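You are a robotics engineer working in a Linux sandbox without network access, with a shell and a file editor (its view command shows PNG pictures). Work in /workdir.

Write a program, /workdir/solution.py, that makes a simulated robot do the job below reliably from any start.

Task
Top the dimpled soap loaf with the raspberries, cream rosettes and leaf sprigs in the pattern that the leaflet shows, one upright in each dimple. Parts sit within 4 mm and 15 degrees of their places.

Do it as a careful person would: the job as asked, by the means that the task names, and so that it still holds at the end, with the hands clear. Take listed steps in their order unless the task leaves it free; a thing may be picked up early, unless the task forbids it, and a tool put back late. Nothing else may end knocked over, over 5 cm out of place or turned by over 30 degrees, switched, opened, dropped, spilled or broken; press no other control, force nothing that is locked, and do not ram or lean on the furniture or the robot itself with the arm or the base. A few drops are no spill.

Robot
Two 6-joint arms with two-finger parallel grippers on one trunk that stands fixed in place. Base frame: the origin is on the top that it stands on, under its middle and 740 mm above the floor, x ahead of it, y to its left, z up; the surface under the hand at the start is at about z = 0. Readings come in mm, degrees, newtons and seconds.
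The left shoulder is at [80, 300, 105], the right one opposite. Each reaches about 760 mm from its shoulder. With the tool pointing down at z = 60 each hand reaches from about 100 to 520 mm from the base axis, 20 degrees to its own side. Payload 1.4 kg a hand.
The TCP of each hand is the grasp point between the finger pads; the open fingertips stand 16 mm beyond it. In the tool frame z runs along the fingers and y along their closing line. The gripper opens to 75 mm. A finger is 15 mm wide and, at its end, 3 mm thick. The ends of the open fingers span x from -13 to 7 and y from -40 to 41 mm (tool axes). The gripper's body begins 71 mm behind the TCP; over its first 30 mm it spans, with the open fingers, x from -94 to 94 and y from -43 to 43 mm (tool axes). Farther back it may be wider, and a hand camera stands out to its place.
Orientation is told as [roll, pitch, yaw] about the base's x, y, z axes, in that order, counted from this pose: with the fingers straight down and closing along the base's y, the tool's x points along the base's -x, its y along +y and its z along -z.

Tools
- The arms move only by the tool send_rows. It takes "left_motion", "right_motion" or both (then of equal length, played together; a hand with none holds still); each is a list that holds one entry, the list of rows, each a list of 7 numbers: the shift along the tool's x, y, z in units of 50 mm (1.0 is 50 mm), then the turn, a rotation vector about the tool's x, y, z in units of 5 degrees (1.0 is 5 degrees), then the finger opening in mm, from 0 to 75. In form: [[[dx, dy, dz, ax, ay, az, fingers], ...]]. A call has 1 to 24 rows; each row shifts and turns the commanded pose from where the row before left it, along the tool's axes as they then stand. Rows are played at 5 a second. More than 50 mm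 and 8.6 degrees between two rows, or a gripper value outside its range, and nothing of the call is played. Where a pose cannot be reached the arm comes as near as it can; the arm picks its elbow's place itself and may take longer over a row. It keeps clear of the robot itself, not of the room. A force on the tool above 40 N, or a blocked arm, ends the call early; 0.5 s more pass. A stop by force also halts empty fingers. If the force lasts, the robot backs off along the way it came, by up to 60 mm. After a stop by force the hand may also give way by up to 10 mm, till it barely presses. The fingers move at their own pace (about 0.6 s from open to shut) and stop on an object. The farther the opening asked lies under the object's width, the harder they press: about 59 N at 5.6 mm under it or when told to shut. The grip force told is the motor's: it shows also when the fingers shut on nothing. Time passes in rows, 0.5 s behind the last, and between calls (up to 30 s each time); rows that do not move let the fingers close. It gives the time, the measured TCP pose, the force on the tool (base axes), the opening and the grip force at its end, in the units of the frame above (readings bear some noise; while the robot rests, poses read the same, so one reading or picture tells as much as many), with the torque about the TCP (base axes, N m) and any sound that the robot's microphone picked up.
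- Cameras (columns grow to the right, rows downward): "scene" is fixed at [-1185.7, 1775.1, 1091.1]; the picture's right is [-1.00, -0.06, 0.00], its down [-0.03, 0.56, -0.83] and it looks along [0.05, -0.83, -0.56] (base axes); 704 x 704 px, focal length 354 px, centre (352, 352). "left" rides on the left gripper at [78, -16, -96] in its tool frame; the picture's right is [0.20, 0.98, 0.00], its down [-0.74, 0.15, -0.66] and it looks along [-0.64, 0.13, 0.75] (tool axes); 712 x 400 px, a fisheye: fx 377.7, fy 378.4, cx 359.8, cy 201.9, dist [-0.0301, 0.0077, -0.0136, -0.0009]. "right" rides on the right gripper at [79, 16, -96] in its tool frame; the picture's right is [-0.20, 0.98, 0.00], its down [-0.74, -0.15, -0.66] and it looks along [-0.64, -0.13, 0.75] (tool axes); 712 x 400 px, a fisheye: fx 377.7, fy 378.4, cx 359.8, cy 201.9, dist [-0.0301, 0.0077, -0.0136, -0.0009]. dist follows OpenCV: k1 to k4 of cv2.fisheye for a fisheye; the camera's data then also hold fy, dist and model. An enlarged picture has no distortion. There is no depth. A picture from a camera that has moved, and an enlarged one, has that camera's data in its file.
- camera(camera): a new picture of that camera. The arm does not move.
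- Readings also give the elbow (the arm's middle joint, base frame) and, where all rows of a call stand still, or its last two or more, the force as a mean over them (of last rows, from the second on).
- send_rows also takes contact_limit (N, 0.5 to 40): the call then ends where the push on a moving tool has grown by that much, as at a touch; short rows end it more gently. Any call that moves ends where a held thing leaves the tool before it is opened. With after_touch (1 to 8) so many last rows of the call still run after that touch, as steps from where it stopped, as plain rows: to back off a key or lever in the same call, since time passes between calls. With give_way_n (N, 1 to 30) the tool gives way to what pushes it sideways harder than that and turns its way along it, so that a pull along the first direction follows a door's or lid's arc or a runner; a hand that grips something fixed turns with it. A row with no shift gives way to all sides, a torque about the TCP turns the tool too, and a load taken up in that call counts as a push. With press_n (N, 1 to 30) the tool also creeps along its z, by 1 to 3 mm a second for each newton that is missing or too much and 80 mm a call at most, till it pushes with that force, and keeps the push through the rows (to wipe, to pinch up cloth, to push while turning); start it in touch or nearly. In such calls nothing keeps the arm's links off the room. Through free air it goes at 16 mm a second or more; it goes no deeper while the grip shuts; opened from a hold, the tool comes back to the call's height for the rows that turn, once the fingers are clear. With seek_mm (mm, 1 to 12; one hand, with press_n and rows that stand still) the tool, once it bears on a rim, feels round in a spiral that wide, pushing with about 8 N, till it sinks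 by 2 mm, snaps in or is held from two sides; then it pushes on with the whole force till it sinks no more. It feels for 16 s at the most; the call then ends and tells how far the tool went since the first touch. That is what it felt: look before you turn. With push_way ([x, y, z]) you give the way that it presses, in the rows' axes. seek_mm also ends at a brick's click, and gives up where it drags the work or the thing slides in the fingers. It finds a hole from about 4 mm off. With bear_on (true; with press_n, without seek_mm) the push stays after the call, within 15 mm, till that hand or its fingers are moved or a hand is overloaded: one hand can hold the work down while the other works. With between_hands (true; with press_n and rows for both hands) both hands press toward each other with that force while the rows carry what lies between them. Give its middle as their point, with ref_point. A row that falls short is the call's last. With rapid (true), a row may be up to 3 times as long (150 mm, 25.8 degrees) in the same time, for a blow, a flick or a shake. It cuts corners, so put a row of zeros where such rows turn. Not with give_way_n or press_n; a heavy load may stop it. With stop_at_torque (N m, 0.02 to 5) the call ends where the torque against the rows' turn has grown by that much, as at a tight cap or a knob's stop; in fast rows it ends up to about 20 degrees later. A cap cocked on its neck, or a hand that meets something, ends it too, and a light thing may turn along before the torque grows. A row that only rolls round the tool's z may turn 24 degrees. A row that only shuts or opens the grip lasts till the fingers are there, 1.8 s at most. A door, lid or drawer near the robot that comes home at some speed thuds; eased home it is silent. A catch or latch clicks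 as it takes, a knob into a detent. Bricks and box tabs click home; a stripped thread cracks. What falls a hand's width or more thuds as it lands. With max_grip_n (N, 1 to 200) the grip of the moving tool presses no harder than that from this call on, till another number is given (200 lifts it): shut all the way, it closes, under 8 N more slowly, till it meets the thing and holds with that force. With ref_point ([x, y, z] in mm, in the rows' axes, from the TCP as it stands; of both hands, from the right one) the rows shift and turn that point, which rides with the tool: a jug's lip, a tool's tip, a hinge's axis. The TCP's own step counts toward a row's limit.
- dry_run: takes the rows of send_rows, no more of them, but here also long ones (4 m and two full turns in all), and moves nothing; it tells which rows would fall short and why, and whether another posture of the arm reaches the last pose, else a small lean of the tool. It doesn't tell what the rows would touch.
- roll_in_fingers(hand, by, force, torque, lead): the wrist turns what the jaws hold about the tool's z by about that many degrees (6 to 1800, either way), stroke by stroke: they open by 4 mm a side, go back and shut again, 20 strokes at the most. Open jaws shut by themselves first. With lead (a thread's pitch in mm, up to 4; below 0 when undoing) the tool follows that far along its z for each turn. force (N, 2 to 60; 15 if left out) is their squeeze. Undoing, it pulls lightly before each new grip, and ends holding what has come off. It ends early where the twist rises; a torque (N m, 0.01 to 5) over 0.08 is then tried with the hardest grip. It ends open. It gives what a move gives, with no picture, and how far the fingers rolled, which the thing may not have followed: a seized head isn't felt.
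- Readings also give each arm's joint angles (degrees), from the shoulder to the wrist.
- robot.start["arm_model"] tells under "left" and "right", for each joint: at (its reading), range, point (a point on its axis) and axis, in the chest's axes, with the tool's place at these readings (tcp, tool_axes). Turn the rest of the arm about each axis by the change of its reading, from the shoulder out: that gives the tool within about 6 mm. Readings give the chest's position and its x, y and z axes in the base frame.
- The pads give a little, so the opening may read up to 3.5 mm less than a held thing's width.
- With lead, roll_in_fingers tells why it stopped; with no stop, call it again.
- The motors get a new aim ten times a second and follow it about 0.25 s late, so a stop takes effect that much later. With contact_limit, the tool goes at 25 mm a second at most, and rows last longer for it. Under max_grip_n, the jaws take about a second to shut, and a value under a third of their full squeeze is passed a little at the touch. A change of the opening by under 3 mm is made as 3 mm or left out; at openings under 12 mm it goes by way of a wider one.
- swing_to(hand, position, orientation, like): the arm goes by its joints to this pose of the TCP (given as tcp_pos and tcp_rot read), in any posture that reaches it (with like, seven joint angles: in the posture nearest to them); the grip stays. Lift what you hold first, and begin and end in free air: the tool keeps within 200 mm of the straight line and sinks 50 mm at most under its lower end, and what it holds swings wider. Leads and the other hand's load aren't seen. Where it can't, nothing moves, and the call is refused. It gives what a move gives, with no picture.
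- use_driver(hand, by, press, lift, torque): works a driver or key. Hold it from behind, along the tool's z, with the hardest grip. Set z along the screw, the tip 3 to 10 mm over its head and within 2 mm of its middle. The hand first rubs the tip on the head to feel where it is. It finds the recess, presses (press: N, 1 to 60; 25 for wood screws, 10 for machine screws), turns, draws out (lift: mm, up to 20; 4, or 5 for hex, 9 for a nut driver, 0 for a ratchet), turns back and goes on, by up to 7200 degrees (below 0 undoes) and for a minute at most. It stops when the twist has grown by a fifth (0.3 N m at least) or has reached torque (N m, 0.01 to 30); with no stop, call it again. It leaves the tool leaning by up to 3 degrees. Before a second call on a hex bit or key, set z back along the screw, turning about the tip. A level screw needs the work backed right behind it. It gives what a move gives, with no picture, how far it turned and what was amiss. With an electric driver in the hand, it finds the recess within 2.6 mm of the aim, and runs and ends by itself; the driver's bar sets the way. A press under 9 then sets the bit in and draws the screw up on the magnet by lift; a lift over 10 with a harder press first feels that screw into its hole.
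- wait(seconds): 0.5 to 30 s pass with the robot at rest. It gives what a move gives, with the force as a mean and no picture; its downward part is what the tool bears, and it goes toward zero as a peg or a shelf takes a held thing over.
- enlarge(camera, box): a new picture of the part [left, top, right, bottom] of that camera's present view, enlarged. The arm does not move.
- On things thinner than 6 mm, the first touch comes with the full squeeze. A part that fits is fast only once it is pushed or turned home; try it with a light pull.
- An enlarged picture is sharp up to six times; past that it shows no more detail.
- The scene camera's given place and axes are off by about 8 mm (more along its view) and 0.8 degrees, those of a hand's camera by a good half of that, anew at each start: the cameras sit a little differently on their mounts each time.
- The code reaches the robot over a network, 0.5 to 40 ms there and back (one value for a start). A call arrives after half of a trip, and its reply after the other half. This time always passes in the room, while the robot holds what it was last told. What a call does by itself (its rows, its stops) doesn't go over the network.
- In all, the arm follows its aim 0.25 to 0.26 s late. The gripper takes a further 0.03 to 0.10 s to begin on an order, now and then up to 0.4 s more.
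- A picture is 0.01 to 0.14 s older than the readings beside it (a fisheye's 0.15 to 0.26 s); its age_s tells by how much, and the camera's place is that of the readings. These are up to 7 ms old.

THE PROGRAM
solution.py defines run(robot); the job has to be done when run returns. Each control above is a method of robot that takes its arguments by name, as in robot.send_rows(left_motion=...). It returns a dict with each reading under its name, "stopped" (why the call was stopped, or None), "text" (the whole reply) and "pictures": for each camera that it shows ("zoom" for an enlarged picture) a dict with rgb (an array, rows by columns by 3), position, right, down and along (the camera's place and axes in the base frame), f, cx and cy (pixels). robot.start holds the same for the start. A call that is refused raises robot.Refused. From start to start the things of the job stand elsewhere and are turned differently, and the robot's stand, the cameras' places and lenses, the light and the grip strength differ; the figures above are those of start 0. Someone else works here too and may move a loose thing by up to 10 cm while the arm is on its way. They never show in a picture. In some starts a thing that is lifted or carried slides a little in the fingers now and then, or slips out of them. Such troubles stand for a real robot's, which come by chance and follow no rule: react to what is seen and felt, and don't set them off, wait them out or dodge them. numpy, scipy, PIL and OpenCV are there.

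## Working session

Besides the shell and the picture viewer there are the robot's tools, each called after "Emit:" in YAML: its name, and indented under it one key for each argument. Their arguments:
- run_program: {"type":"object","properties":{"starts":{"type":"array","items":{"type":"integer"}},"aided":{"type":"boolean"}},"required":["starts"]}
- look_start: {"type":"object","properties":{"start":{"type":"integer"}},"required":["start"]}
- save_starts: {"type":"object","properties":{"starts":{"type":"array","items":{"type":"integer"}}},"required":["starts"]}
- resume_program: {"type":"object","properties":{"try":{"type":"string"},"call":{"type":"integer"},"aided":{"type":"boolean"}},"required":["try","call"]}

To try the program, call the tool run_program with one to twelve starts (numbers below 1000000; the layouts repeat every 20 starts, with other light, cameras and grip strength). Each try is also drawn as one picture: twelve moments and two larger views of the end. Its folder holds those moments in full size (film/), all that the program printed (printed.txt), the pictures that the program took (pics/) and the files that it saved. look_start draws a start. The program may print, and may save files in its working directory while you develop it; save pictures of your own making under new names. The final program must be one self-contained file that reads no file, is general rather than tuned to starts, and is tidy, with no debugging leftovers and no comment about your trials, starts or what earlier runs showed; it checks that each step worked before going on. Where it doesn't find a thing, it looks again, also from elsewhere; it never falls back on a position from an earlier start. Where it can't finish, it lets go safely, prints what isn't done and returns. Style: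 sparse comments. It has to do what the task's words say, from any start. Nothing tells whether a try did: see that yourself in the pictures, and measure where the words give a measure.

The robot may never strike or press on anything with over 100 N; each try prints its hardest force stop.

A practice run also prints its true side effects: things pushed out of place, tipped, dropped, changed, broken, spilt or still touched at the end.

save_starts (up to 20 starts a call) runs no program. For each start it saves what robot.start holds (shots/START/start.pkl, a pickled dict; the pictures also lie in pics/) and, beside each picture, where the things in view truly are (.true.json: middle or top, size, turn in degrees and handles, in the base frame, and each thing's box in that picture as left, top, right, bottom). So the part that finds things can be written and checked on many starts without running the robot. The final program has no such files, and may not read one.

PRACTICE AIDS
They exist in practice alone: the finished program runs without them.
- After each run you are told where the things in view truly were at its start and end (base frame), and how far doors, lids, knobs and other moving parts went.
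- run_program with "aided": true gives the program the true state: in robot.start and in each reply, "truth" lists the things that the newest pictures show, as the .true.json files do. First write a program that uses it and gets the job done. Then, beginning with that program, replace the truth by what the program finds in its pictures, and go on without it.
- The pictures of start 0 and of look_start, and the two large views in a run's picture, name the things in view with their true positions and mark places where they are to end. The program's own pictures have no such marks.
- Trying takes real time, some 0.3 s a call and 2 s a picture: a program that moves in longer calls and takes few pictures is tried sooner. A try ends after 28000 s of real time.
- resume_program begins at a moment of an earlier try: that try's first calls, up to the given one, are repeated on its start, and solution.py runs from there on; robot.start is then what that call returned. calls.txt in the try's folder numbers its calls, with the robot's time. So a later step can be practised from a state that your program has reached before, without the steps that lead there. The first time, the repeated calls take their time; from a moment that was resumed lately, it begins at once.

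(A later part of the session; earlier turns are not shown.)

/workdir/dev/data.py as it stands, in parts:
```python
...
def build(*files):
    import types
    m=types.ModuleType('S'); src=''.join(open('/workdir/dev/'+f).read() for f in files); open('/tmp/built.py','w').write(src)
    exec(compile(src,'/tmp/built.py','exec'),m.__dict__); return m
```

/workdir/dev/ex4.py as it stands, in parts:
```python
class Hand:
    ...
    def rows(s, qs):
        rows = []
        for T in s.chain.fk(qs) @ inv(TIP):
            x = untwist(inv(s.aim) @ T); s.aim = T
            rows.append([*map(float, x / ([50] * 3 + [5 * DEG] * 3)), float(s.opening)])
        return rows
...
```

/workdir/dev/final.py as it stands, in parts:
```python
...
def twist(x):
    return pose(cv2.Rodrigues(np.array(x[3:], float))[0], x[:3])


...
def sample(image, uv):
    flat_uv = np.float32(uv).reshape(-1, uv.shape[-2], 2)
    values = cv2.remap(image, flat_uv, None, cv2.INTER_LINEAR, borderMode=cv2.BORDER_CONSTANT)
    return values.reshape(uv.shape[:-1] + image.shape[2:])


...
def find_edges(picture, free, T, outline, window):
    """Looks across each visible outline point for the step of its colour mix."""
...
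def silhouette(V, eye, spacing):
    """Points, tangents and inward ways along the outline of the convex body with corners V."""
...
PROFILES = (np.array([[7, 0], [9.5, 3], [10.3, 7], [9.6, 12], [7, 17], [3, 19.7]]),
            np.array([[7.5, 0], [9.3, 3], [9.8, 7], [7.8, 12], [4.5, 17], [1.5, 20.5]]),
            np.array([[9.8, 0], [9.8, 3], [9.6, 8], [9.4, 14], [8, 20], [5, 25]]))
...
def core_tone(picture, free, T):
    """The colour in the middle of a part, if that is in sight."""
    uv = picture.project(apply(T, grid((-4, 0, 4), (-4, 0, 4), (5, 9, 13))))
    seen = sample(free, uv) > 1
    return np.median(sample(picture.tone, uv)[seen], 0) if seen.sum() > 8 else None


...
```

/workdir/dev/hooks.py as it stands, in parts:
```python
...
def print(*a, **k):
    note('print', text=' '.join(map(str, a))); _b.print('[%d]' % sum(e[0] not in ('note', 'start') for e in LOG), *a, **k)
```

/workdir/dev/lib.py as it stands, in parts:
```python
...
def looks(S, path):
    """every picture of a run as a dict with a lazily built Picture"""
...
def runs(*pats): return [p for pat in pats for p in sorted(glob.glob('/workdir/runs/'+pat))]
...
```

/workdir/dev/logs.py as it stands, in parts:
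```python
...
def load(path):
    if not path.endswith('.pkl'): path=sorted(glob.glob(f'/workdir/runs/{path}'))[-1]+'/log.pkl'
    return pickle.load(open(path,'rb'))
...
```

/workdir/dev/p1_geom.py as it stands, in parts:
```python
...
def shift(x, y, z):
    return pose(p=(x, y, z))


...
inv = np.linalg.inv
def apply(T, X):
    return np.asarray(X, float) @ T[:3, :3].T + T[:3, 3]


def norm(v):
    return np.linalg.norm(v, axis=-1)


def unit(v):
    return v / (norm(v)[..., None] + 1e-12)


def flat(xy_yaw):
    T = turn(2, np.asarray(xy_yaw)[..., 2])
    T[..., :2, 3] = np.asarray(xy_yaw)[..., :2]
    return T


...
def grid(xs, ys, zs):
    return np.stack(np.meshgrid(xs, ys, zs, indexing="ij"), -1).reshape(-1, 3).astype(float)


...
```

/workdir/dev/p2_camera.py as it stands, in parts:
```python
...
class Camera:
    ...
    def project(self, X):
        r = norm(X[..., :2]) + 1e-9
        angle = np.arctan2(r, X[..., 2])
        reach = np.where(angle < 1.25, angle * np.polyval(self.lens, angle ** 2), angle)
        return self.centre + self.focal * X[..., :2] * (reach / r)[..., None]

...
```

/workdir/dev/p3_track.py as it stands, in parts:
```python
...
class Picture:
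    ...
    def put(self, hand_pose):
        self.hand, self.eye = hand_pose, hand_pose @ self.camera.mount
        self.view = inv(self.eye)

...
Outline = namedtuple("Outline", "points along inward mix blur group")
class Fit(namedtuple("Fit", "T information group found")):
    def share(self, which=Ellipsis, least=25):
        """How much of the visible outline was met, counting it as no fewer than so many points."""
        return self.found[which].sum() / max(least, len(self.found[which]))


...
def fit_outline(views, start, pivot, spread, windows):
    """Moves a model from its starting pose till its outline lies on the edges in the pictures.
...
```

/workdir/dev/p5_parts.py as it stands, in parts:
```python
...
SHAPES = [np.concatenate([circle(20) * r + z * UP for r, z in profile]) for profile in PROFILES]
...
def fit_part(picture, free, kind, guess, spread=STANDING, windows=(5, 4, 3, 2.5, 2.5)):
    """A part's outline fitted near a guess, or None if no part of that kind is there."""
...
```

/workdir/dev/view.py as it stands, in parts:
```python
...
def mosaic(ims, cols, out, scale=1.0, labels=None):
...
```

```bash
cd /workdir/dev; cat ex6.py rec.py logs.py data.py pv.py b1.py b2.py a5.py a1.py a2.py; ls /workdir/runs /workdir/runs/010_start0 | head -80; cat /workdir/runs/010_start0/printed.txt | head -40
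```

```text
def run(robot):
    job = Job(robot); scene = job.scene
    job.get_ready(); job.find_loaf()
    for hand in job.hands: job.calibrate_hand(hand)
    job.find_leaflet(); job.find_parts(range(3), 10)
    rng = np.random.default_rng(1)
    parts = sorted(scene.loose, key=lambda p: (p.kind == 0, rng.random()))
    for k, part in enumerate(parts):
        try:
            goal = int(rng.integers(19))
            ways = [job.plan(part, scene.seat(g)) + (g,) for g in rng.permutation(19)[:5]]
            _, hand, grasp, goal = max(ways, key=lambda w: w[0])
            if hand is None: continue
            job.pick(hand, part, grasp)
            merit, G = job.holds(hand, scene.seat(goal), hand.held.T)
            hand.move(*job.rise(hand))
            a, b = hand.command, hand.command + hand.angles_for(raised(G, CARRY_Z - G[2, 3])) - hand.angles
            n = max(4, int(norm(G[:2, 3] - hand.pose[:2, 3]) / 35), int(np.abs(b - a).max() / DEG / 6))
            path = np.linspace(a, b, n + 1)[1:]; at = int(n * rng.uniform(0.05, 0.95))
            path = path[:at + 2]
            poses = hand.chain.fk(np.r_[[hand.command], path]) @ inv(TIP)
            rows = np.c_[untwist(inv(poses[:-1]) @ poses[1:]) / np.repeat([50, 5 * DEG], 3), [0 if i < at else 30 for i in range(len(path))]]
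            r = robot.send_rows(**{hand.side + '_motion': [rows.tolist()]}); hand.read(r); hand.command = path[-1]; hand.opening = 30
            kind = hand.held.kind; hand.held = None
            here = hand.chain.fk(path[at])[:3, 3]
            note('drop', kind=kind, at=here, text=r['text'])
            spots = here * (1, 1, 0) + grid((-40, 0, 40), (-40, 0, 40), [40 if scene.fixed_gap(here - 40 * UP) < 5 else 10])
            for j in range(2):
                h, picture = job.survey(spots, np.ones(9), 190, hands=[hand], variety=0.3)
        except Mishap as m:
            print(m); job.recover()


# ---- development only: records every call
import pickle as _pk, time as _time, traceback as _tb
LOG = []
def note(tag, **kw): LOG.append(('note', tag, kw))
class Recorder:
    def __init__(s, robot):
        s._r = robot; s.start = robot.start; s.Refused = robot.Refused; s.n = 0; s.truth = robot.start.get('truth')
        LOG.append(('start', {}, s._pack(robot.start)))
    def _pack(s, r):
        d = {k: v for k, v in r.items() if k != 'pictures'}; d['pictures'] = {}
        for c, p in r.get('pictures', {}).items():
            p = dict(p); p['png'] = cv2.imencode('.png', p.pop('rgb'), [cv2.IMWRITE_PNG_COMPRESSION, 1])[1].tobytes(); d['pictures'][c] = p
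        return d
    def __getattr__(s, name):
        def call(**kw):
            r = getattr(s._r, name)(**kw); s.n += 1
            if r.get('truth'): s.truth = r['truth']
            LOG.append((name, kw, s._pack(r)))
            return r
        return call
_run = run
def run(robot):
    t0 = _time.time()
    try: _run(Recorder(robot))
    except Exception: _tb.print_exc(file=__import__('sys').stdout)
    finally:
        _pk.dump(LOG, open('log.pkl', 'wb')); print('real %.0f s, cpu %.0f s, %d entries' % (_time.time() - t0, _time.process_time(), len(LOG)))
import pickle, glob, cv2, numpy as np
def load(path):
    if not path.endswith('.pkl'): path=sorted(glob.glob(f'/workdir/runs/{path}'))[-1]+'/log.pkl'
    return pickle.load(open(path,'rb'))
def unpack(r):
    r=dict(r); r['pictures']={c:dict(p,rgb=cv2.imdecode(np.frombuffer(p['png'],np.uint8),1)) for c,p in r['pictures'].items()}
    return r
from logs import *
import numpy as np
def survey(S, pat):
    """yields dicts: start, side, tag, q, way, w, data, truth"""
    out=[]
    for path in sorted(glob.glob(f'/workdir/runs/{pat}')):
        L=load(path+'/log.pkl'); start=unpack(L[0][2]); st=path.split('/')[-1]; things={}
        for t,kw,r in L:
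            if t in('camera','start'):
                for x in r.get('truth',[]): things[(x['name'],tuple(x['centre']))]=x
        for i,(t,kw,r) in enumerate(L):
            if t=='camera':
                k=L[i-1][2]
                out.append(dict(run=st,start=start,side=k['side'],tag=k['tag_'],q=k['q'],way=k['way'],w=k['w'],data=unpack(r)['pictures'][k['side']],truth=r.get('truth'),things=list(things.values())))
    return out
def old(S,pat='004_start*'):
    out=[]
    for path in sorted(glob.glob(f'/workdir/runs/{pat}')):
        L=pickle.load(open(path+'/log.pkl','rb')); start=L[0][1]; prev={}; way={}
        for t,r,k in L[1:]:
            side=k['side']; rd=k['read']; c=S.Chain(start,side)
            q=c.ik(S.pose(S.Rotation.from_euler('xyz',rd[side+'_tcp_rot'],degrees=True).as_matrix(),rd[side+'_tcp_pos'])@S.DOWN@S.TIP)
            way[side]=np.clip(way.get(side,0)+(q-prev.get(side,q))/(0.15*S.DEG),-1,1); prev[side]=q
            if side in r['pictures']: out.append(dict(run=path.split('/')[-1],start=start,side=side,tag=t,q=q,way=way[side],w=rd[side+'_grip_width'],data=r['pictures'][side],truth=r.get('truth'),things=r.get('truth')))
    return out
def start_pose(S,start,side): return S.pose(S.Rotation.from_euler('xyz',start[side+'_tcp_rot'],degrees=True).as_matrix(),start[side+'_tcp_pos'])@S.DOWN@S.TIP
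def build(*files):
    import types
    m=types.ModuleType('S'); src=''.join(open('/workdir/dev/'+f).read() for f in files); open('/tmp/built.py','w').write(src)
    exec(compile(src,'/tmp/built.py','exec'),m.__dict__); return m
import sys; from logs import *; from view import mosaic
def pics(run):
    L=load(run); n=0; out={}
    for t,kw,r in L:
        if t not in('note','start'): n+=1
        if t in('camera','enlarge'): out[n]=r
    return out
if __name__=='__main__':
    P=pics(sys.argv[1]); ns=[int(x) for x in sys.argv[3:]]
    ims=[list(unpack(P[n])['pictures'].values())[0]['rgb'] for n in ns]
    mode=sys.argv[2]
    if mode=='c': mosaic([im[30:260,215:505] for im in ims],min(3,len(ims)),'../pics/v.png',1.8,ns)
    elif mode=='z': mosaic([im[70:210,270:450] for im in ims],min(4,len(ims)),'../pics/v.png',2.2,ns)
    else: mosaic(ims,2,'../pics/v.png',1,ns)
import sys; from lib import *
S=build('p1_geom.py','p2_camera.py','p3_track.py','p4_calib.py','p5_parts.py')
from functools import partial
from itertools import product
def tray_outline(half,picture,T,window,zfar=10.,znear=1.,blur=0.5):
    pieces,eye=[],(S.inv(T)@picture.eye)[:3,3]
    for axis,sign in product((0,1),(-1,1)):
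        way,along=sign*np.eye(3)[axis],np.eye(3)[1-axis]
        z=znear if sign*eye[axis]>half[axis] else zfar
        for t in np.linspace(12-half[1-axis],half[1-axis]-12,36):
            pieces.append((way*half[axis]+t*along+z*S.UP,along,-way,-5*(S.YELLOW),blur,axis*2+(sign>0)))
    return S.Outline(*map(np.array,zip(*pieces)))
if __name__=='__main__':
  for path in runs(*sys.argv[1:]):
    print(path)
    for d in looks(S,path):
        if not d['where'].endswith('pick') or d['pose'][2,3]>80: continue
        p=d['pic']()
        x=min((v for k,v in d['known'].items() if 'tray' in k),key=lambda v:S.norm(v['centre']-d['pose'][:3,3]))
        half=np.array(x['size'][:2])/2; T=S.flat((*x['centre'][:2],x['yaw']*S.DEG))
        bodies=[S.apply(P,S.SHAPES[k]*1.15) for k,P in d['scene']['loose']]+[S.apply(d['scene']['loaf'],S.grid((-167,167),(-55,55),(0,84)))]
        fit=S.fit_outline([(p,p.free(bodies),partial(tray_outline,half,p))],T,p.hand,np.r_[10,10,10,[0.01]*3],(10,7,5,3,2,1.5))
        tip=(S.inv(fit.T)@p.hand); cov=S.inv(fit.information+np.diag(np.r_[10,10,10,[0.01]*3]**-2.)); R=p.hand[:3,:3]
        sz=np.sqrt((R@cov[:3,:3]@R.T)[2,2])
        w=[r['w'] for k,r in d['after'] if k=='grip' and r['to']==0]
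        print(d['n'],d['side'][0],x['name'][:4],x['size'],'dz %.1f +-%.2f'%(tip[2,3]-p.hand[2,3],sz),'tilt',fit.T[:2,2]/S.DEG,'share %.2f'%fit.share(),[int(fit.found[fit.group==g].sum()) for g in range(4)],w)
import sys; from lib import *
S=build('p1_geom.py','p2_camera.py','p3_track.py','p4_calib.py','p5_parts.py')
for path in runs(*sys.argv[1:]):
    print(path)
    for d in looks(S,path):
        if d['held'] is None: continue
        here=[r for k,r in d['after'] if k=='loaf'][0]
        if here['here'] is None: continue
        H=here['hand']; here=here['here']
        loaf=d['known']['dimpled soap loaf']
        yaw=np.arctan2(here[1,0],here[0,0]); ty=loaf['yaw']*S.DEG
        if np.cos(ty-yaw)<0: ty+=np.pi
        Ht=S.flat((*loaf['centre'][:2],ty))@S.inv(here)@H
        c=[x for x in d['truth'] if x['size'][0]<40 and S.norm(np.array(x['centre'])-Ht[:3,3])<15]
        if not c: continue
        kind,G=d['held']; c=c[0]
        est=S.apply(Ht@G,S.UP*c['size'][2]/2)
        ax=S.unit(-Ht[:3,0]*(1,1,0)); A=np.array([ax,np.cross(S.UP,ax),S.UP])
        f=[r for k,r in d['after'] if k=='part']
        print(d['n'],d['side'][0],'RWL'[kind],'w',d['w'],'z %.0f'%H[2,3],'true-est',A@(c['centre']-est),'tilt',c['tilt'],'true in hand',A@(c['centre']-Ht[:3,3]), 'fit',f and f[0]['T'] is not None and A@(f[0]['T']-f[0]['guess'])[:3,3])
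import sys; from logs import *
np.set_printoptions(precision=1,suppress=True,linewidth=190,floatmode='fixed',sign=' ')
from data import build
S=build('p1_geom.py','p2_camera.py','p3_track.py')
for path in sorted(glob.glob('/workdir/runs/'+sys.argv[1])):
    L=load(path+'/log.pkl'); n=0; print(path)
    truth=[]; loaf=None; inhand=None
    for i,(t,kw,r) in enumerate(L):
        if t not in('note','start'): n+=1
        if t in('camera','start'):
            truth=r.get('truth',[])
            for x in truth:
                if x['name'].startswith('dimpled'): loaf=x
        if t=='note' and kw=='grip':
            if r['to']==0: w=r['w']
            else: rel=r['pose']
        if t=='note' and kw=='place': grip=r['grip']
        if t=='note' and kw=='part' and 'check_grip' in r['where'] and r['T'] is not None: inhand=(S.inv(r['guess'])@r['T'])[:3,3]
        if t=='note' and kw=='seated':
            seat=r['seat']; H=r['hand']
            ax=-H[:3,0]*(1,1,0); ax=S.unit(ax); A=np.array([ax,np.cross(S.UP,ax),S.UP])
            meas=None if r['T'] is None else (A@(r['T'][:3,3]-seat[:3,3]))[:2]
            yaw=np.arctan2(seat[1,0],seat[0,0]); ty=loaf['yaw']*S.DEG
            if np.cos(ty-yaw)<0: ty+=np.pi
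            ts=S.apply(S.flat((*loaf['centre'][:2],ty)),S.DIMPLES[r['dimple']])
            c=[x for x in truth if x['size'][0]<40 and S.norm(np.array(x['centre'])-ts)<20]
            tr=(A@(np.array(c[0]['centre'])-ts))[:2] if c else None
            relerr=A@((rel@grip)[:3,3]-seat[:3,3])
            print('%3d'%n,r['side'][0],'RWL'[r['kind']],'%2d'%r['dimple'],'w',w,'tilt %2.0f'%(np.arccos(-H[2,2])/S.DEG),'rel',relerr,'meas',meas,'true',tr,c and (c[0]['centre'][2],c[0]['tilt']),'inh',inhand)
import sys; from logs import *
np.set_printoptions(precision=1,suppress=True,linewidth=170)
L=load(sys.argv[1]); n=0
a,b=(int(x) for x in sys.argv[2:4])
from data import build
S=build('p1_geom.py')
for i,(t,kw,r) in enumerate(L):
    if t not in('note','start'): n+=1
    if not a<=n<=b: continue
    if t=='note':
        if kw=='move':
            g=r['goal']
            e=S.untwist(S.inv(g)@r['pose']) if g.ndim==2 else None
            print(n,'move',r['side'],r['where'],'pos',r['pose'][:3,3], '' if e is None else ('err',r['pose'][:3,3]-g[:3,3],e[3:]/S.DEG),'bias',r['bias']/S.DEG*10)
        elif kw=='grip': print(n,'grip',r['to'],r['w'],r['where'])
        elif kw=='part': print(n,'part',r['kind'],r['where'],None if r['T'] is None else (r['T'][:3,3],(S.inv(r['guess'])@r['T'])[:3,3],round(r['share'],2)))
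        elif kw=='loaf': print(n,'loaf',None if r['here'] is None else (S.inv(r['loaf'])@r['here'])[:3,3],round(r['misfit']),r['stands'])
        elif kw in('pick','place'): print(n,kw,{k:(v[:3,3] if isinstance(v,np.ndarray) else v) for k,v in r.items()})
        elif kw=='print': print(n,'PRINT',r['text'])
    elif t=='send_rows':
        s='left' if 'left_motion' in kw else 'right'
        print(n,'   rows',len(kw[s+'_motion'][0]),'F',np.array(r[s+'_ft_force']),'w',r[s+'_grip_width'],'g',r[s+'_gripper_force'],r['stopped'] or '', r.get('sound') or '')
import sys; from logs import *
np.set_printoptions(precision=1,suppress=True,linewidth=170)
from data import build
S=build('p1_geom.py','p2_camera.py','p3_track.py')
L=load(sys.argv[1]); n=0
loaf=None; seen={}
for i,(t,kw,r) in enumerate(L):
    if t not in('note','start'): n+=1
    if t in('camera','start'):
        for x in r.get('truth',[]):
            if 'loaf' in x['name'] and 'soap' in x['name']: loaf=x
        for x in r.get('truth',[]):
            if x['centre'][2]>60 and x['size'][0]<40 and x['centre'][2]<92:
                T=S.flat((*loaf['centre'][:2],loaf['yaw']*S.DEG)); p=S.apply(S.inv(T),x['centre'])
                d=np.argmin(S.norm(S.DIMPLES[:,:2]-p[:2]))
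                s=(x['name'],tuple(x['centre']),x['tilt'],tuple(x['foot_top_z']))
                if seen.get(d)!=s: print(n,d,s,p[:2]-S.DIMPLES[d,:2]); seen[d]=s
    if t=='note' and kw=='print': print(n,r['text'])
    if t=='note' and kw=='grip' and r['to']==0: print(n,'grip',r['w'],r['pose'][:3,3])
print([ (e[2]['loaf'][:3,3],np.arctan2(e[2]['loaf'][1,0],e[2]['loaf'][0,0])/S.DEG) for e in L if e[1]=='loaf' and e[2]['loaf'] is not None][::12])
/workdir/runs:
002_start1
003_start0
004_start0
004_start1
004_start2
004_start7
005_start2
006_start13
006_start3
006_start5
006_start9
007_start3
007_start9
008_start3
008_start9
009_start0
009_start1
009_start13
009_start16
009_start2
009_start5
009_start7
009_start9
010_start0
010_start10
010_start15
010_start4

/workdir/runs/010_start0:
calls.txt
film
film.png
log.pkl
pics
printed.txt
solution.py
[104] a leaf sprig is not where it was
Traceback (most recent call last):
  File "solution.py", line 1312, in run
    try: _run(Recorder(robot))
         ~~~~^^^^^^^^^^^^^^^^^
  File "solution.py", line 1278, in run
    r = robot.send_rows(**{hand.side + '_motion': [rows.tolist()]}); hand.read(r); hand.command = path[-1]; hand.opening = 30
  File "solution.py", line 1304, in call
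    r = getattr(s._r, name)(**kw); s.n += 1
Refused: row 1 steps farther than a row can; nothing moved
[169] real 548 s, cpu 17 s, 371 entries
```

```bash
cd /workdir/dev; cat > c1.py <<'EOF'
import sys; from lib import *
S=build('p1_geom.py','p2_camera.py','p3_track.py','p4_calib.py','p5_parts.py')
for path in runs('010_start*'):
    print(path)
    L=load(path+'/log.pkl'); n=0; drop=None; seen=set()
    for i,(t,kw,r) in enumerate(L):
        if t not in('note','start'): n+=1
        if t=='note' and kw=='drop': drop=r; print(n,'DROP','RWL'[r['kind']],r['at'])
        if t=='note' and kw=='print': print(n,r['text'])
        if t in('camera','start'):
            for x in r.get('truth') or []:
                if x['size'][0]<40:
                    key=(x['name'],tuple(x['centre']))
                    if key not in seen and drop is not None and (x['tilt']>3 or x['centre'][2] not in (14,15,17)): print('    ',n,{k:v for k,v in x.items() if k not in('box',)})
                    seen.add(key)
EOF
python c1.py; cat view.py
```

```text
/workdir/runs/010_start0
98 DROP W [291.6 -67.5 124.9]
     100 {'name': 'cream rosette', 'centre': [312.0, -109.0, 93.0], 'size': [22.0, 20.0, 21.0], 'yaw': -150.0, 'tilt': 0, 'foot_top_z': [82.0, 104.0]}
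104 a leaf sprig is not where it was
114 DROP W [ 285.3 -276.0  123.3]
128 DROP L [ 364.0 -265.9  121.3]
142 DROP L [ 351.4 -273.5  122.6]
     146 {'name': 'leaf sprig', 'centre': [346.0, -335.0, 13.0], 'size': [21.0, 21.0, 26.0], 'yaw': -24.0, 'tilt': 100, 'foot_top_z': [-2.0, 29.0]}
156 DROP W [ 275.2 -294.9  119.6]
/workdir/runs/010_start10
/workdir/runs/010_start15
98 DROP L [348.1 -40.5 122.1]
     100 {'name': 'leaf sprig', 'centre': [440.0, -70.0, 9.0], 'size': [21.0, 21.0, 26.0], 'yaw': 103.0, 'tilt': 100, 'foot_top_z': [-6.0, 25.0]}
113 DROP W [ 292.5 -269.9  121.8]
127 DROP W [ 341.5 -319.5  124.9]
     129 {'name': 'cream rosette', 'centre': [332.0, -283.0, 13.0], 'size': [22.0, 20.0, 21.0], 'yaw': -125.0, 'tilt': 100, 'foot_top_z': [-3.0, 29.0]}
141 DROP L [ 371.5 -314.3  121.1]
150 the right arm fell short
151 the right arm fell short
162 DROP L [ 367.8 -238.4  123.8]
     164 {'name': 'leaf sprig', 'centre': [388.0, -231.0, 9.0], 'size': [21.0, 21.0, 26.0], 'yaw': 25.0, 'tilt': 100, 'foot_top_z': [-6.0, 25.0]}
176 DROP L [ 397.3 -226.4  123.7]
     178 {'name': 'leaf sprig', 'centre': [413.0, -223.0, 9.0], 'size': [21.0, 21.0, 26.0], 'yaw': -172.0, 'tilt': 100, 'foot_top_z': [-6.0, 25.0]}
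     181 {'name': 'leaf sprig', 'centre': [386.0, -228.0, 9.0], 'size': [21.0, 21.0, 26.0], 'yaw': 50.0, 'tilt': 100, 'foot_top_z': [-6.0, 25.0]}
192 DROP L [384.3 -71.2 131.4]
     194 {'name': 'leaf sprig', 'centre': [393.0, -94.0, 13.0], 'size': [21.0, 21.0, 26.0], 'yaw': 53.0, 'tilt': 0, 'foot_top_z': [0.0, 26.0]}
208 DROP W [ 353.8 -290.6  124.4]
220 DROP W [343.8 -93.7 136.9]
236 DROP R [ 341.5  184.6  125.2]
     238 {'name': 'cream rosette', 'centre': [352.0, -131.0, 87.0], 'size': [22.0, 20.0, 21.0], 'yaw': -1.0, 'tilt': 0, 'foot_top_z': [77.0, 98.0]}
252 DROP R [ 352.0  153.4  121.3]
     254 {'name': 'raspberry embed', 'centre': [335.0, 134.0, 10.0], 'size': [21.0, 21.0, 20.0], 'yaw': -142.0, 'tilt': 0, 'foot_top_z': [0.0, 20.0]}
264 DROP R [ 298.1   84.3  121.7]
     266 {'name': 'raspberry embed', 'centre': [303.0, 122.0, 10.0], 'size': [21.0, 21.0, 20.0], 'yaw': 109.0, 'tilt': 0, 'foot_top_z': [0.0, 20.0]}
276 DROP R [ 293.3   12.2  118.7]
     278 {'name': 'raspberry embed', 'centre': [308.0, 63.0, 87.0], 'size': [21.0, 21.0, 20.0], 'yaw': -124.0, 'tilt': 0, 'foot_top_z': [77.0, 97.0]}
290 the left hand was stopped: stopped in row 3 (left hand): the held thing left the tool; the commanded pose is now the measured one
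301 DROP R [ 327.2  165.7  123.1]
314 DROP R [ 314.5    6.4  127.5]
     316 {'name': 'raspberry embed', 'centre': [307.0, 64.0, 87.0], 'size': [21.0, 21.0, 20.0], 'yaw': -124.0, 'tilt': 0, 'foot_top_z': [77.0, 97.0]}
     316 {'name': 'raspberry embed', 'centre': [321.0, 7.0, 82.0], 'size': [21.0, 21.0, 20.0], 'yaw': 70.0, 'tilt': 129, 'foot_top_z': [65.0, 99.0]}
328 DROP R [ 315.2   96.9  133.1]
     330 {'name': 'raspberry embed', 'centre': [325.0, 125.0, 10.0], 'size': [21.0, 21.0, 20.0], 'yaw': -97.0, 'tilt': 92, 'foot_top_z': [-5.0, 25.0]}
     330 {'name': 'raspberry embed', 'centre': [302.0, 122.0, 10.0], 'size': [21.0, 21.0, 20.0], 'yaw': 109.0, 'tilt': 0, 'foot_top_z': [0.0, 20.0]}
     330 {'name': 'raspberry embed', 'centre': [340.0, 137.0, 10.0], 'size': [21.0, 21.0, 20.0], 'yaw': -137.0, 'tilt': 0, 'foot_top_z': [0.0, 20.0]}
/workdir/runs/010_start4
103 DROP L [218.7 -32.2 123.5]
     105 {'name': 'leaf sprig', 'centre': [250.0, -62.0, 13.0], 'size': [21.0, 21.0, 26.0], 'yaw': 60.0, 'tilt': 0, 'foot_top_z': [0.0, 26.0]}
118 DROP W [ 262.2 -222.0  122.6]
     120 {'name': 'cream rosette', 'centre': [260.0, -217.0, 13.0], 'size': [22.0, 20.0, 21.0], 'yaw': -139.0, 'tilt': 100, 'foot_top_z': [-3.0, 29.0]}
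130 DROP W [ 265.2 -167.0  124.3]
     132 {'name': 'cream rosette', 'centre': [256.0, -220.0, 13.0], 'size': [22.0, 20.0, 21.0], 'yaw': -146.0, 'tilt': 100, 'foot_top_z': [-3.0, 29.0]}
145 DROP L [ 348.3 -212.0  124.3]
160 DROP L [ 276.7 -113.6  123.0]
     162 {'name': 'leaf sprig', 'centre': [289.0, -131.0, 13.0], 'size': [21.0, 21.0, 26.0], 'yaw': -23.0, 'tilt': 0, 'foot_top_z': [0.0, 26.0]}
import pickle, sys, numpy as np, cv2
from PIL import Image
def mosaic(ims, cols, out, scale=1.0, labels=None):
    h = max(i.shape[0] for i in ims); w = max(i.shape[1] for i in ims)
    rows = (len(ims) + cols - 1) // cols
    W = np.zeros((rows * h, cols * w, 3), np.uint8)
    for k, im in enumerate(ims):
        im = np.ascontiguousarray(im).copy()
        if im.ndim == 2: im = np.dstack([im] * 3)
        if labels: cv2.putText(im, str(labels[k]), (5, 18), 0, 0.55, (0, 255, 255), 1, cv2.LINE_AA)
        W[k // cols * h:k // cols * h + im.shape[0], k % cols * w:k % cols * w + im.shape[1]] = im
    if scale != 1: W = cv2.resize(W, None, fx=scale, fy=scale, interpolation=cv2.INTER_AREA if scale < 1 else cv2.INTER_CUBIC)
    Image.fromarray(W).save(out)
```

```bash
cd /workdir/dev; cat > c2.py <<'EOF'
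import sys; from lib import *
from view import mosaic
S=build('p1_geom.py','p2_camera.py','p3_track.py','p4_calib.py','p5_parts.py')
ims=[];labels=[]
for path in runs('010_start*'):
    for d in looks(S,path):
        for x in d['truth'] or []:
            if x['size'][0]<40 and x['tilt']>40 or (x['size'][0]<40 and x['name'].startswith('cream') and x['centre'][2] not in (14,15)):
                p=d['pic'](); c=np.array(x['centre']); dist=S.norm(c-p.eye[:3,3])
                if dist>260: continue
                u,v=np.round(p.project(c)).astype(int)
                if not(40<u<672 and 40<v<360): continue
                ims.append(d['rgb'][v-40:v+40,u-40:u+40]); labels.append('%s %d'%(x['name'][0],x['tilt']))
print(len(ims))
ims=[cv2.resize(i,None,fx=2.2,fy=2.2,interpolation=cv2.INTER_CUBIC) for i in ims[:48]]
mosaic(ims,8,'../pics/v.png',1,labels)
EOF
python c2.py
```

```text
22
```

View /workdir/pics/v.png

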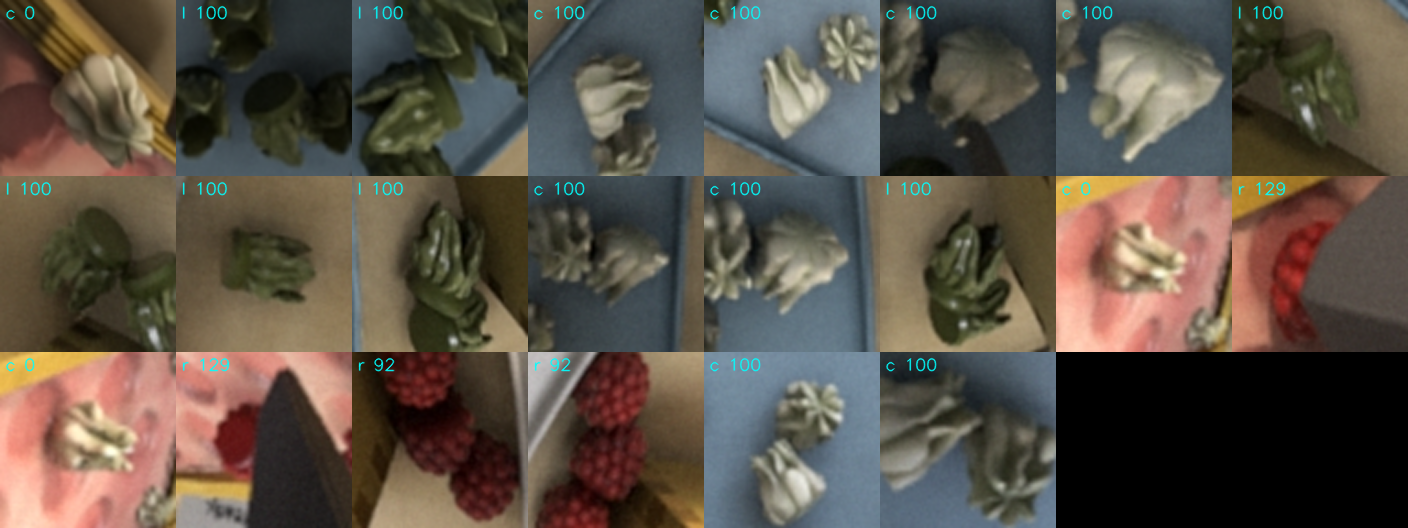

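```bash
cd /workdir/dev; cat > c3.py <<'EOF'
import sys; from lib import *
from view import mosaic
S=build('p1_geom.py','p2_camera.py','p3_track.py','p4_calib.py','p5_parts.py')
ims=[]
for path,ks in (('009_start0',(1,9)),('009_start13',(3,14)),('009_start7',(1,5))):
    D=[d for d in looks(S,runs(path)[0]) if d['where'].endswith('pick') and d['pose'][2,3]<80]
    for k in ks:
        d=D[k]; d['pic'](); ims.append(d['rgb'])
mosaic(ims,2,'../pics/v.png',1)
EOF
python c3.py
```

```text
(no output)
```

View /workdir/pics/v.png

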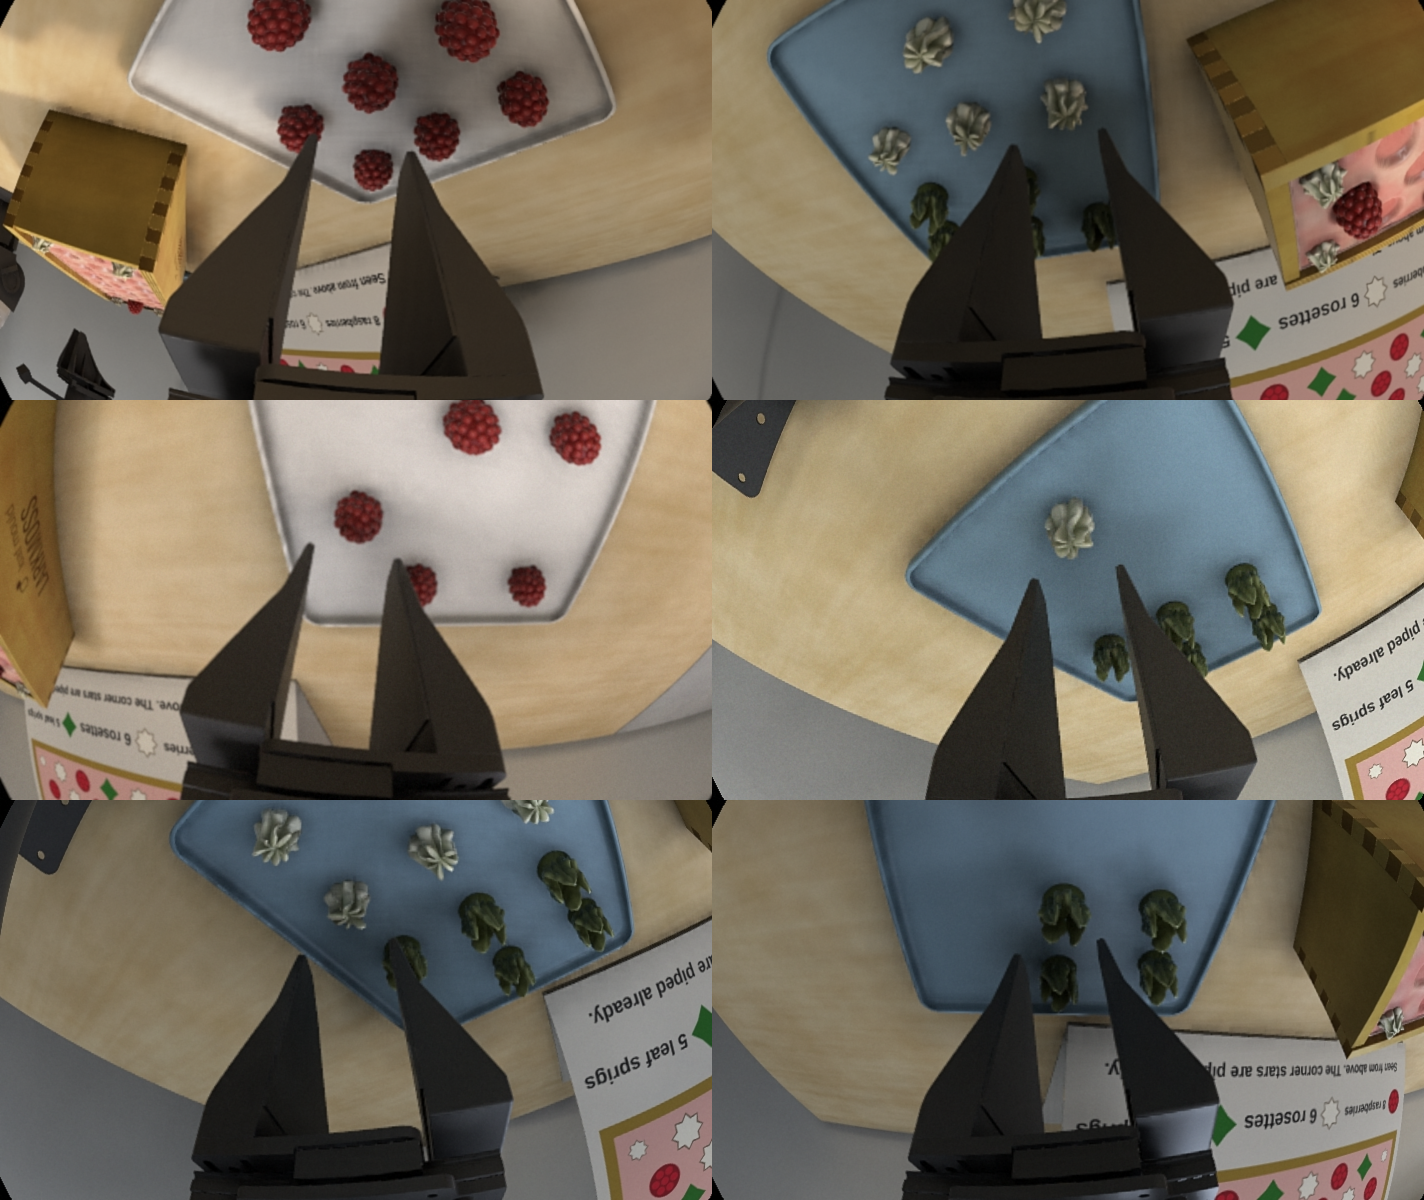

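```bash
cd /workdir/dev; cat > c4.py <<'EOF'
import sys; from lib import *
S=build('p1_geom.py','p2_camera.py','p3_track.py','p4_calib.py','p5_parts.py')
from functools import partial
from itertools import product
def tray_outline(half,par,picture,T,window):
    zfar,znear,grow,blur=par
    pieces,eye=[],(S.inv(T)@picture.eye)[:3,3]
    for axis,sign in product((0,1),(-1,1)):
        way,along=sign*np.eye(3)[axis],np.eye(3)[1-axis]
        z=znear if sign*eye[axis]>half[axis] else zfar
        for t in np.linspace(10-half[1-axis],half[1-axis]-10,36):
            pieces.append((way*(half[axis]+grow)+t*along+z*S.UP,along,-way,-5*(S.YELLOW),blur,axis*2+(sign>0)))
    return S.Outline(*map(np.array,zip(*pieces)))
def cases(pats,step=1):
    out=[]
    for path in runs(*pats):
        D=[d for d in looks(S,path) if (d['where'].endswith('pick') and d['pose'][2,3]<80) or 'find_parts' in d['where']]
        for d in D[::step]:
            p=d['pic'](); p.tone=np.float16(p.tone)
            for name,x in d['known'].items():
                if 'tray' not in name: continue
                T=S.flat((*x['centre'][:2],x['yaw']*S.DEG)); half=np.array(x['size'][:2])/2
                if S.norm(p.eye[:3,3]-T[:3,3])>330: continue
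                nodes=S.grid((-46,0,46),(-46,0,46),[4]) if half[0]==half[1] else (S.grid((-69,-23,23,69),(-46,0,46),[4]) if half[0]>half[1] else S.grid((-46,0,46),(-69,-23,23,69),[4]))
                parts=[]
                for y in d['truth']:
                    if y['size'][0]<40 and y['centre'][2]<20:
                        c=S.apply(S.inv(T),y['centre']); k=np.argmin(S.norm(nodes[:,:2]-c[:2]))
                        if S.norm(nodes[k,:2]-c[:2])<2: parts.append(('rcl'.index(y['name'][0]),nodes[k]))
                bodies=[S.apply(P,S.SHAPES[k]*1.15) for k,P in d['scene']['loose']]+[S.apply(d['scene']['loaf'],S.grid((-167,167),(-55,55),(0,84))),S.apply(d['scene']['card'],S.CARD)]
                out.append(dict(p=p,T=T,half=half,parts=parts,bodies=bodies,run=d['run'],n=d['n'],close=d['pose'][2,3]<80,hand=p.hand))
    return out
def settle(c,par):
    p=copy.copy(c['p']); p.tone=np.float32(p.tone); p.put(c['hand'])
    fit=S.fit_outline([(p,p.free(c['bodies']),partial(tray_outline,c['half'],par,p))],c['T'],p.hand,np.r_[10,10,10,[0.015]*3],(12,8,5,3,2,1.5))
    cov=S.inv(fit.information+np.diag(np.r_[10,10,10,[0.015]*3]**-2.)); R=p.hand[:3,:3]
    sz=np.sqrt((R@cov[:3,:3]@R.T)[2,2])
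    p.put(S.inv(fit.T)@p.hand)
    return p,fit,sz
def resid(c,par):
    p,fit,sz=settle(c,par); rows=[]
    if fit.share()<0.7 or sz>1.5: return rows
    for kind,node in c['parts']:
        free=p.free([S.SHAPES[k]*1.1+n for k,n in c['parts'] if n is not node and S.norm(n-p.eye[:3,3])<S.norm(node-p.eye[:3,3])])
        f=S.fit_part(p,free,kind,S.shift(*node))
        if f is None or f.share(least=45)<0.5: continue
        v=node-p.eye[:3,3]; a=S.unit(v*(1,1,0)); e=f.T[:3,3]-node
        rows.append((kind,c['close'],np.arcsin(-S.unit(v)[2])/S.DEG,e@a,e@np.cross(S.UP,a),p.hand[2,3]-c['hand'][2,3],sz,fit.share()))
    return rows
def report(R):
    for close in(1,0):
      for k in range(3):
        s=''
        for lo,hi in((30,42),(42,52),(52,65),(65,90)):
            m=(R[:,0]==k)&(R[:,1]==close)&(R[:,2]>=lo)&(R[:,2]<hi)
            if m.sum()>3: s+=' | %d-%d n%3d %5.2f±%.2f (%.2f)'%(lo,hi,m.sum(),R[m,3].mean(),R[m,3].std(),R[m,4].std())
        print('close' if close else 'far  ','RWL'[k],s)
    print('dz %.2f ± %.2f'%(R[R[:,1]==1,5].mean(),R[R[:,1]==1,5].std()))
if __name__=='__main__':
    C=cases(['009_start*'],1); print(len(C))
    for par in((10,1,0,0.5),(11,0,0,0.5),(11,0,0,1.2)):
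        print(par); report(np.array([r for c in C for r in resid(c,par)]))
EOF
time python c4.py
```

```text
115
(10, 1, 0, 0.5)
close R  | 30-42 n 20 -2.31±0.77 (0.67) | 42-52 n 28 -1.59±0.96 (0.52) | 52-65 n 46 -1.11±0.60 (0.40) | 65-90 n  8 -0.09±0.31 (0.23)
close W  | 30-42 n 11 -0.99±0.39 (0.63) | 42-52 n 21 -1.12±0.67 (0.52) | 52-65 n 32 -0.72±0.93 (0.49) | 65-90 n  8  1.03±0.43 (0.44)
close L  | 30-42 n 46  2.03±0.67 (0.43) | 42-52 n 27  1.97±0.49 (0.28) | 52-65 n 14  1.93±0.63 (0.50)
far   R  | 65-90 n 25 -0.45±0.45 (0.46)
far   W  | 65-90 n 14 -0.38±0.44 (0.63)
far   L  | 65-90 n  4  1.27±0.53 (0.69)
dz -1.44 ± 1.15
(11, 0, 0, 0.5)
close R  | 30-42 n 22 -1.44±1.02 (0.86) | 42-52 n 29 -0.70±1.17 (0.64) | 52-65 n 48 -0.36±0.66 (0.44) | 65-90 n  9  0.42±0.30 (0.23)
close W  | 30-42 n  8 -0.45±0.58 (0.87) | 42-52 n 19 -0.56±0.94 (0.66) | 52-65 n 33 -0.24±0.94 (0.59) | 65-90 n  7  1.46±0.43 (0.42)
close L  | 30-42 n 42  3.17±0.78 (0.53) | 42-52 n 26  2.87±0.45 (0.25) | 52-65 n 15  2.54±0.63 (0.50)
far   R  | 65-90 n 25 -0.22±0.40 (0.44)
far   W  | 65-90 n 14 -0.15±0.42 (0.63)
far   L  | 65-90 n  4  1.60±0.56 (0.58)
dz -0.41 ± 1.18
(11, 0, 0, 1.2)
close R  | 30-42 n 22 -1.89±0.95 (0.83) | 42-52 n 29 -0.99±1.11 (0.64) | 52-65 n 48 -0.52±0.63 (0.50) | 65-90 n  9  0.42±0.28 (0.29)
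close W  | 30-42 n  8 -0.70±0.43 (0.70) | 42-52 n 19 -0.58±0.90 (0.58) | 52-65 n 32 -0.31±0.85 (0.56) | 65-90 n  8  1.75±0.45 (0.42)
close L  | 30-42 n 42  2.65±0.71 (0.52) | 42-52 n 25  2.65±0.44 (0.28) | 52-65 n 15  2.42±0.64 (0.57)
far   R  | 65-90 n 25 -0.44±0.53 (0.57)
far   W  | 65-90 n 14 -0.33±0.57 (0.77)
far   L  | 65-90 n  4  1.25±0.55 (0.84)
dz -1.07 ± 1.18
real	0m20.515s
user	0m20.112s
sys	0m0.584s
```

```bash
cd /workdir/dev; cat > c5.py <<'EOF'
from c4 import *
import scipy.sparse as sp, scipy.sparse.linalg as sl
C=cases(['009_start*','010_start*','007_start3']); print(len(C))
par=(10.5,0,0,0.5); knots=np.arange(-60,61,15); NG=4+3*len(knots)+1
obs=[]
def part_outline(p,kind,tone,T,window):
    basis=np.array([S.RED,S.YELLOW,0.25*S.LIGHT])
    points,along,inward=S.silhouette(S.SHAPES[kind],(S.inv(T)@p.eye)[:3,3],1.2)
    behind=S.sample(p.tone,p.project(S.apply(T,points-(window+1)*inward)))
    contrast=(tone-behind)@basis.T
    mix=2*contrast/np.maximum(S.norm(contrast),0.2)[:,None]**2@basis
    return S.Outline(points,along,inward,mix,np.full(len(points),-0.5),np.zeros(len(points),int))
rows=[]; k=0; meta=[]
for c in C:
    p,fit,sz=settle(c,par)
    if fit.share()<0.7 or sz>2 or len(c['parts'])<2: continue
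    eye=p.eye[:3,3]
    def add(X,uv,n,w,G,sigma,tag):
        r=((p.project(X)-uv)*n).sum(1)
        J=np.transpose([(((p.project(S.apply(p.hand@S.twist(d)@S.inv(p.hand),X))-uv)*n).sum(1)-r)/1e-4 for d in np.eye(6)*1e-4])
        for i in range(len(r)):
            if w[i]>0.25: rows.append((k,r[i],J[i],G[i],sigma[i],tag[i]))
    def dn(X,D,n): return ((p.project(X+D*0.01)-p.project(X))*n).sum(1)/0.01
    o=tray_outline(c['half'],par,p,np.eye(4),2); seen,uv,n,w,_=S.find_edges(p,p.free(c['bodies']),np.eye(4),o,2.5)
    X=o.points[seen]; G=np.zeros((len(X),NG)); far=X[:,2]>5
    G[:,0]=dn(X,S.UP,n)*far; G[:,1]=dn(X,S.UP,n)*~far; G[:,2]=dn(X,-o.inward[seen],n); G[:,3]=1
    add(X,uv,n,w,G,np.full(len(X),0.6),[(3,0,1)]*len(X))
    for kind,node in c['parts']:
        if -S.unit(node-eye)[2]<0.55: continue
        free=p.free([S.SHAPES[kk]*1.15+nn for kk,nn in c['parts'] if nn is not node])
        tone=S.core_tone(p,free,S.shift(*node))
        if tone is None: continue
        o=part_outline(p,kind,tone,S.shift(*node),4); seen,uv,n,w,_=S.find_edges(p,free,S.shift(*node),o,4)
        if len(seen)<20: continue
        X=o.points[seen]+node; out=-o.inward[seen]; phi=np.arcsin(out[:,2])/S.DEG; sc=dn(X,out,n)
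        G=np.zeros((len(X),NG))
        for j in range(len(knots)): G[:,4+kind*len(knots)+j]=sc*np.interp(phi,knots,np.eye(len(knots))[j])
        G[:,-1]=1
        add(X,uv,n,w,G,np.abs(sc)*1.2,[(kind,f,s) for f,s in zip(phi,sc)])
    k+=1; meta.append(c)
K=np.array([r[0] for r in rows]); r=np.array([r[1] for r in rows]); J=np.array([x[2] for x in rows]); G=np.array([x[3] for x in rows]); sg=np.array([x[4] for x in rows]); tag=np.array([x[5] for x in rows])
A=sp.hstack([sp.csr_matrix(G),sp.csr_matrix((J.ravel(),(np.repeat(np.arange(len(r)),6),(K[:,None]*6+np.arange(6)).ravel())),shape=(len(r),6*k))]).tocsr()
prior=np.r_[np.full(NG,5.),np.tile([10,10,10,.02,.02,.02],k)]**-2.
x=np.zeros(A.shape[1])
for it in range(8):
    e=r+A@x; w=1/(1+(e/sg/1.5)**2)/sg**2
    x=sl.spsolve((A.T@sp.diags(w)@A+sp.diags(prior)).tocsc(),-A.T@(w*r))
e=r+A@x
np.set_printoptions(precision=2)
print(k,'tray zfar znear grow blur',np.array(par)+x[:4],'part blur',-0.5+x[NG-1],'tray rms',np.median(np.abs(e[tag[:,0]==3]))*1.48)
print('phi   ',knots*1.)
for kind in range(3):
    P=S.PROFILES[kind]; h0=np.max(np.outer(np.cos(knots*S.DEG),P[:,0])+np.outer(np.sin(knots*S.DEG),P[:,1]),1)
    d=x[4+kind*len(knots):4+(kind+1)*len(knots)]
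    print('RWL'[kind],'d   ',d); print('  h   ',h0+d)
    print('  sd  ',np.array([np.std((e/tag[:,2])[(tag[:,0]==kind)&(np.abs(tag[:,1]-f)<7.5)]) for f in knots]), [int(((tag[:,0]==kind)&(np.abs(tag[:,1]-f)<7.5)).sum()) for f in knots])
EOF
time python c5.py 2>&1 | grep -v Warn
```

```text
154
112 tray zfar znear grow blur [ 9.95  4.23  0.13  0.26] part blur 1.3854464501457757 tray rms 0.17962058216942026
phi    [-60.00 -45.00 -30.00 -15.00   0.00  15.00  30.00  45.00  60.00]
R d    [ 0.59  1.92  1.73  1.46  0.92  0.51  0.16 -0.45 -0.35]
  h    [  4.09   6.87   8.46   9.86  11.22  12.89  14.73  16.52  18.21]
  sd   [ 0.37  0.67  0.60  0.48  0.29  0.32  0.31  0.33  0.25] [15, 688, 971, 1868, 1662, 2576, 1947, 731, 139]
W d    [ 0.12  1.00  1.72  1.49  1.07  0.35  2.41  2.45  0.44]
  h    [  3.87   6.31   8.27   9.70  10.87  11.63  15.17  18.00  18.95]
  sd   [ 0.41  0.68  0.76  0.69  0.82  0.98  1.31  1.31  0.92] [12, 295, 1432, 893, 1936, 2299, 1799, 687, 15]
L d    [ 0.15 -0.30 -0.39 -0.15  0.65  1.72  2.09  1.39  1.08]
  h    [  5.05   6.63   8.09   9.32  10.45  14.62  19.02  22.60  25.23]
  sd   [ 0.62  0.34  0.29  0.31  0.85  0.78  1.91  1.98  1.42] [43, 745, 816, 587, 2915, 1478, 1281, 378, 166]
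real	0m9.435s
user	0m9.090s
sys	0m0.519s
```

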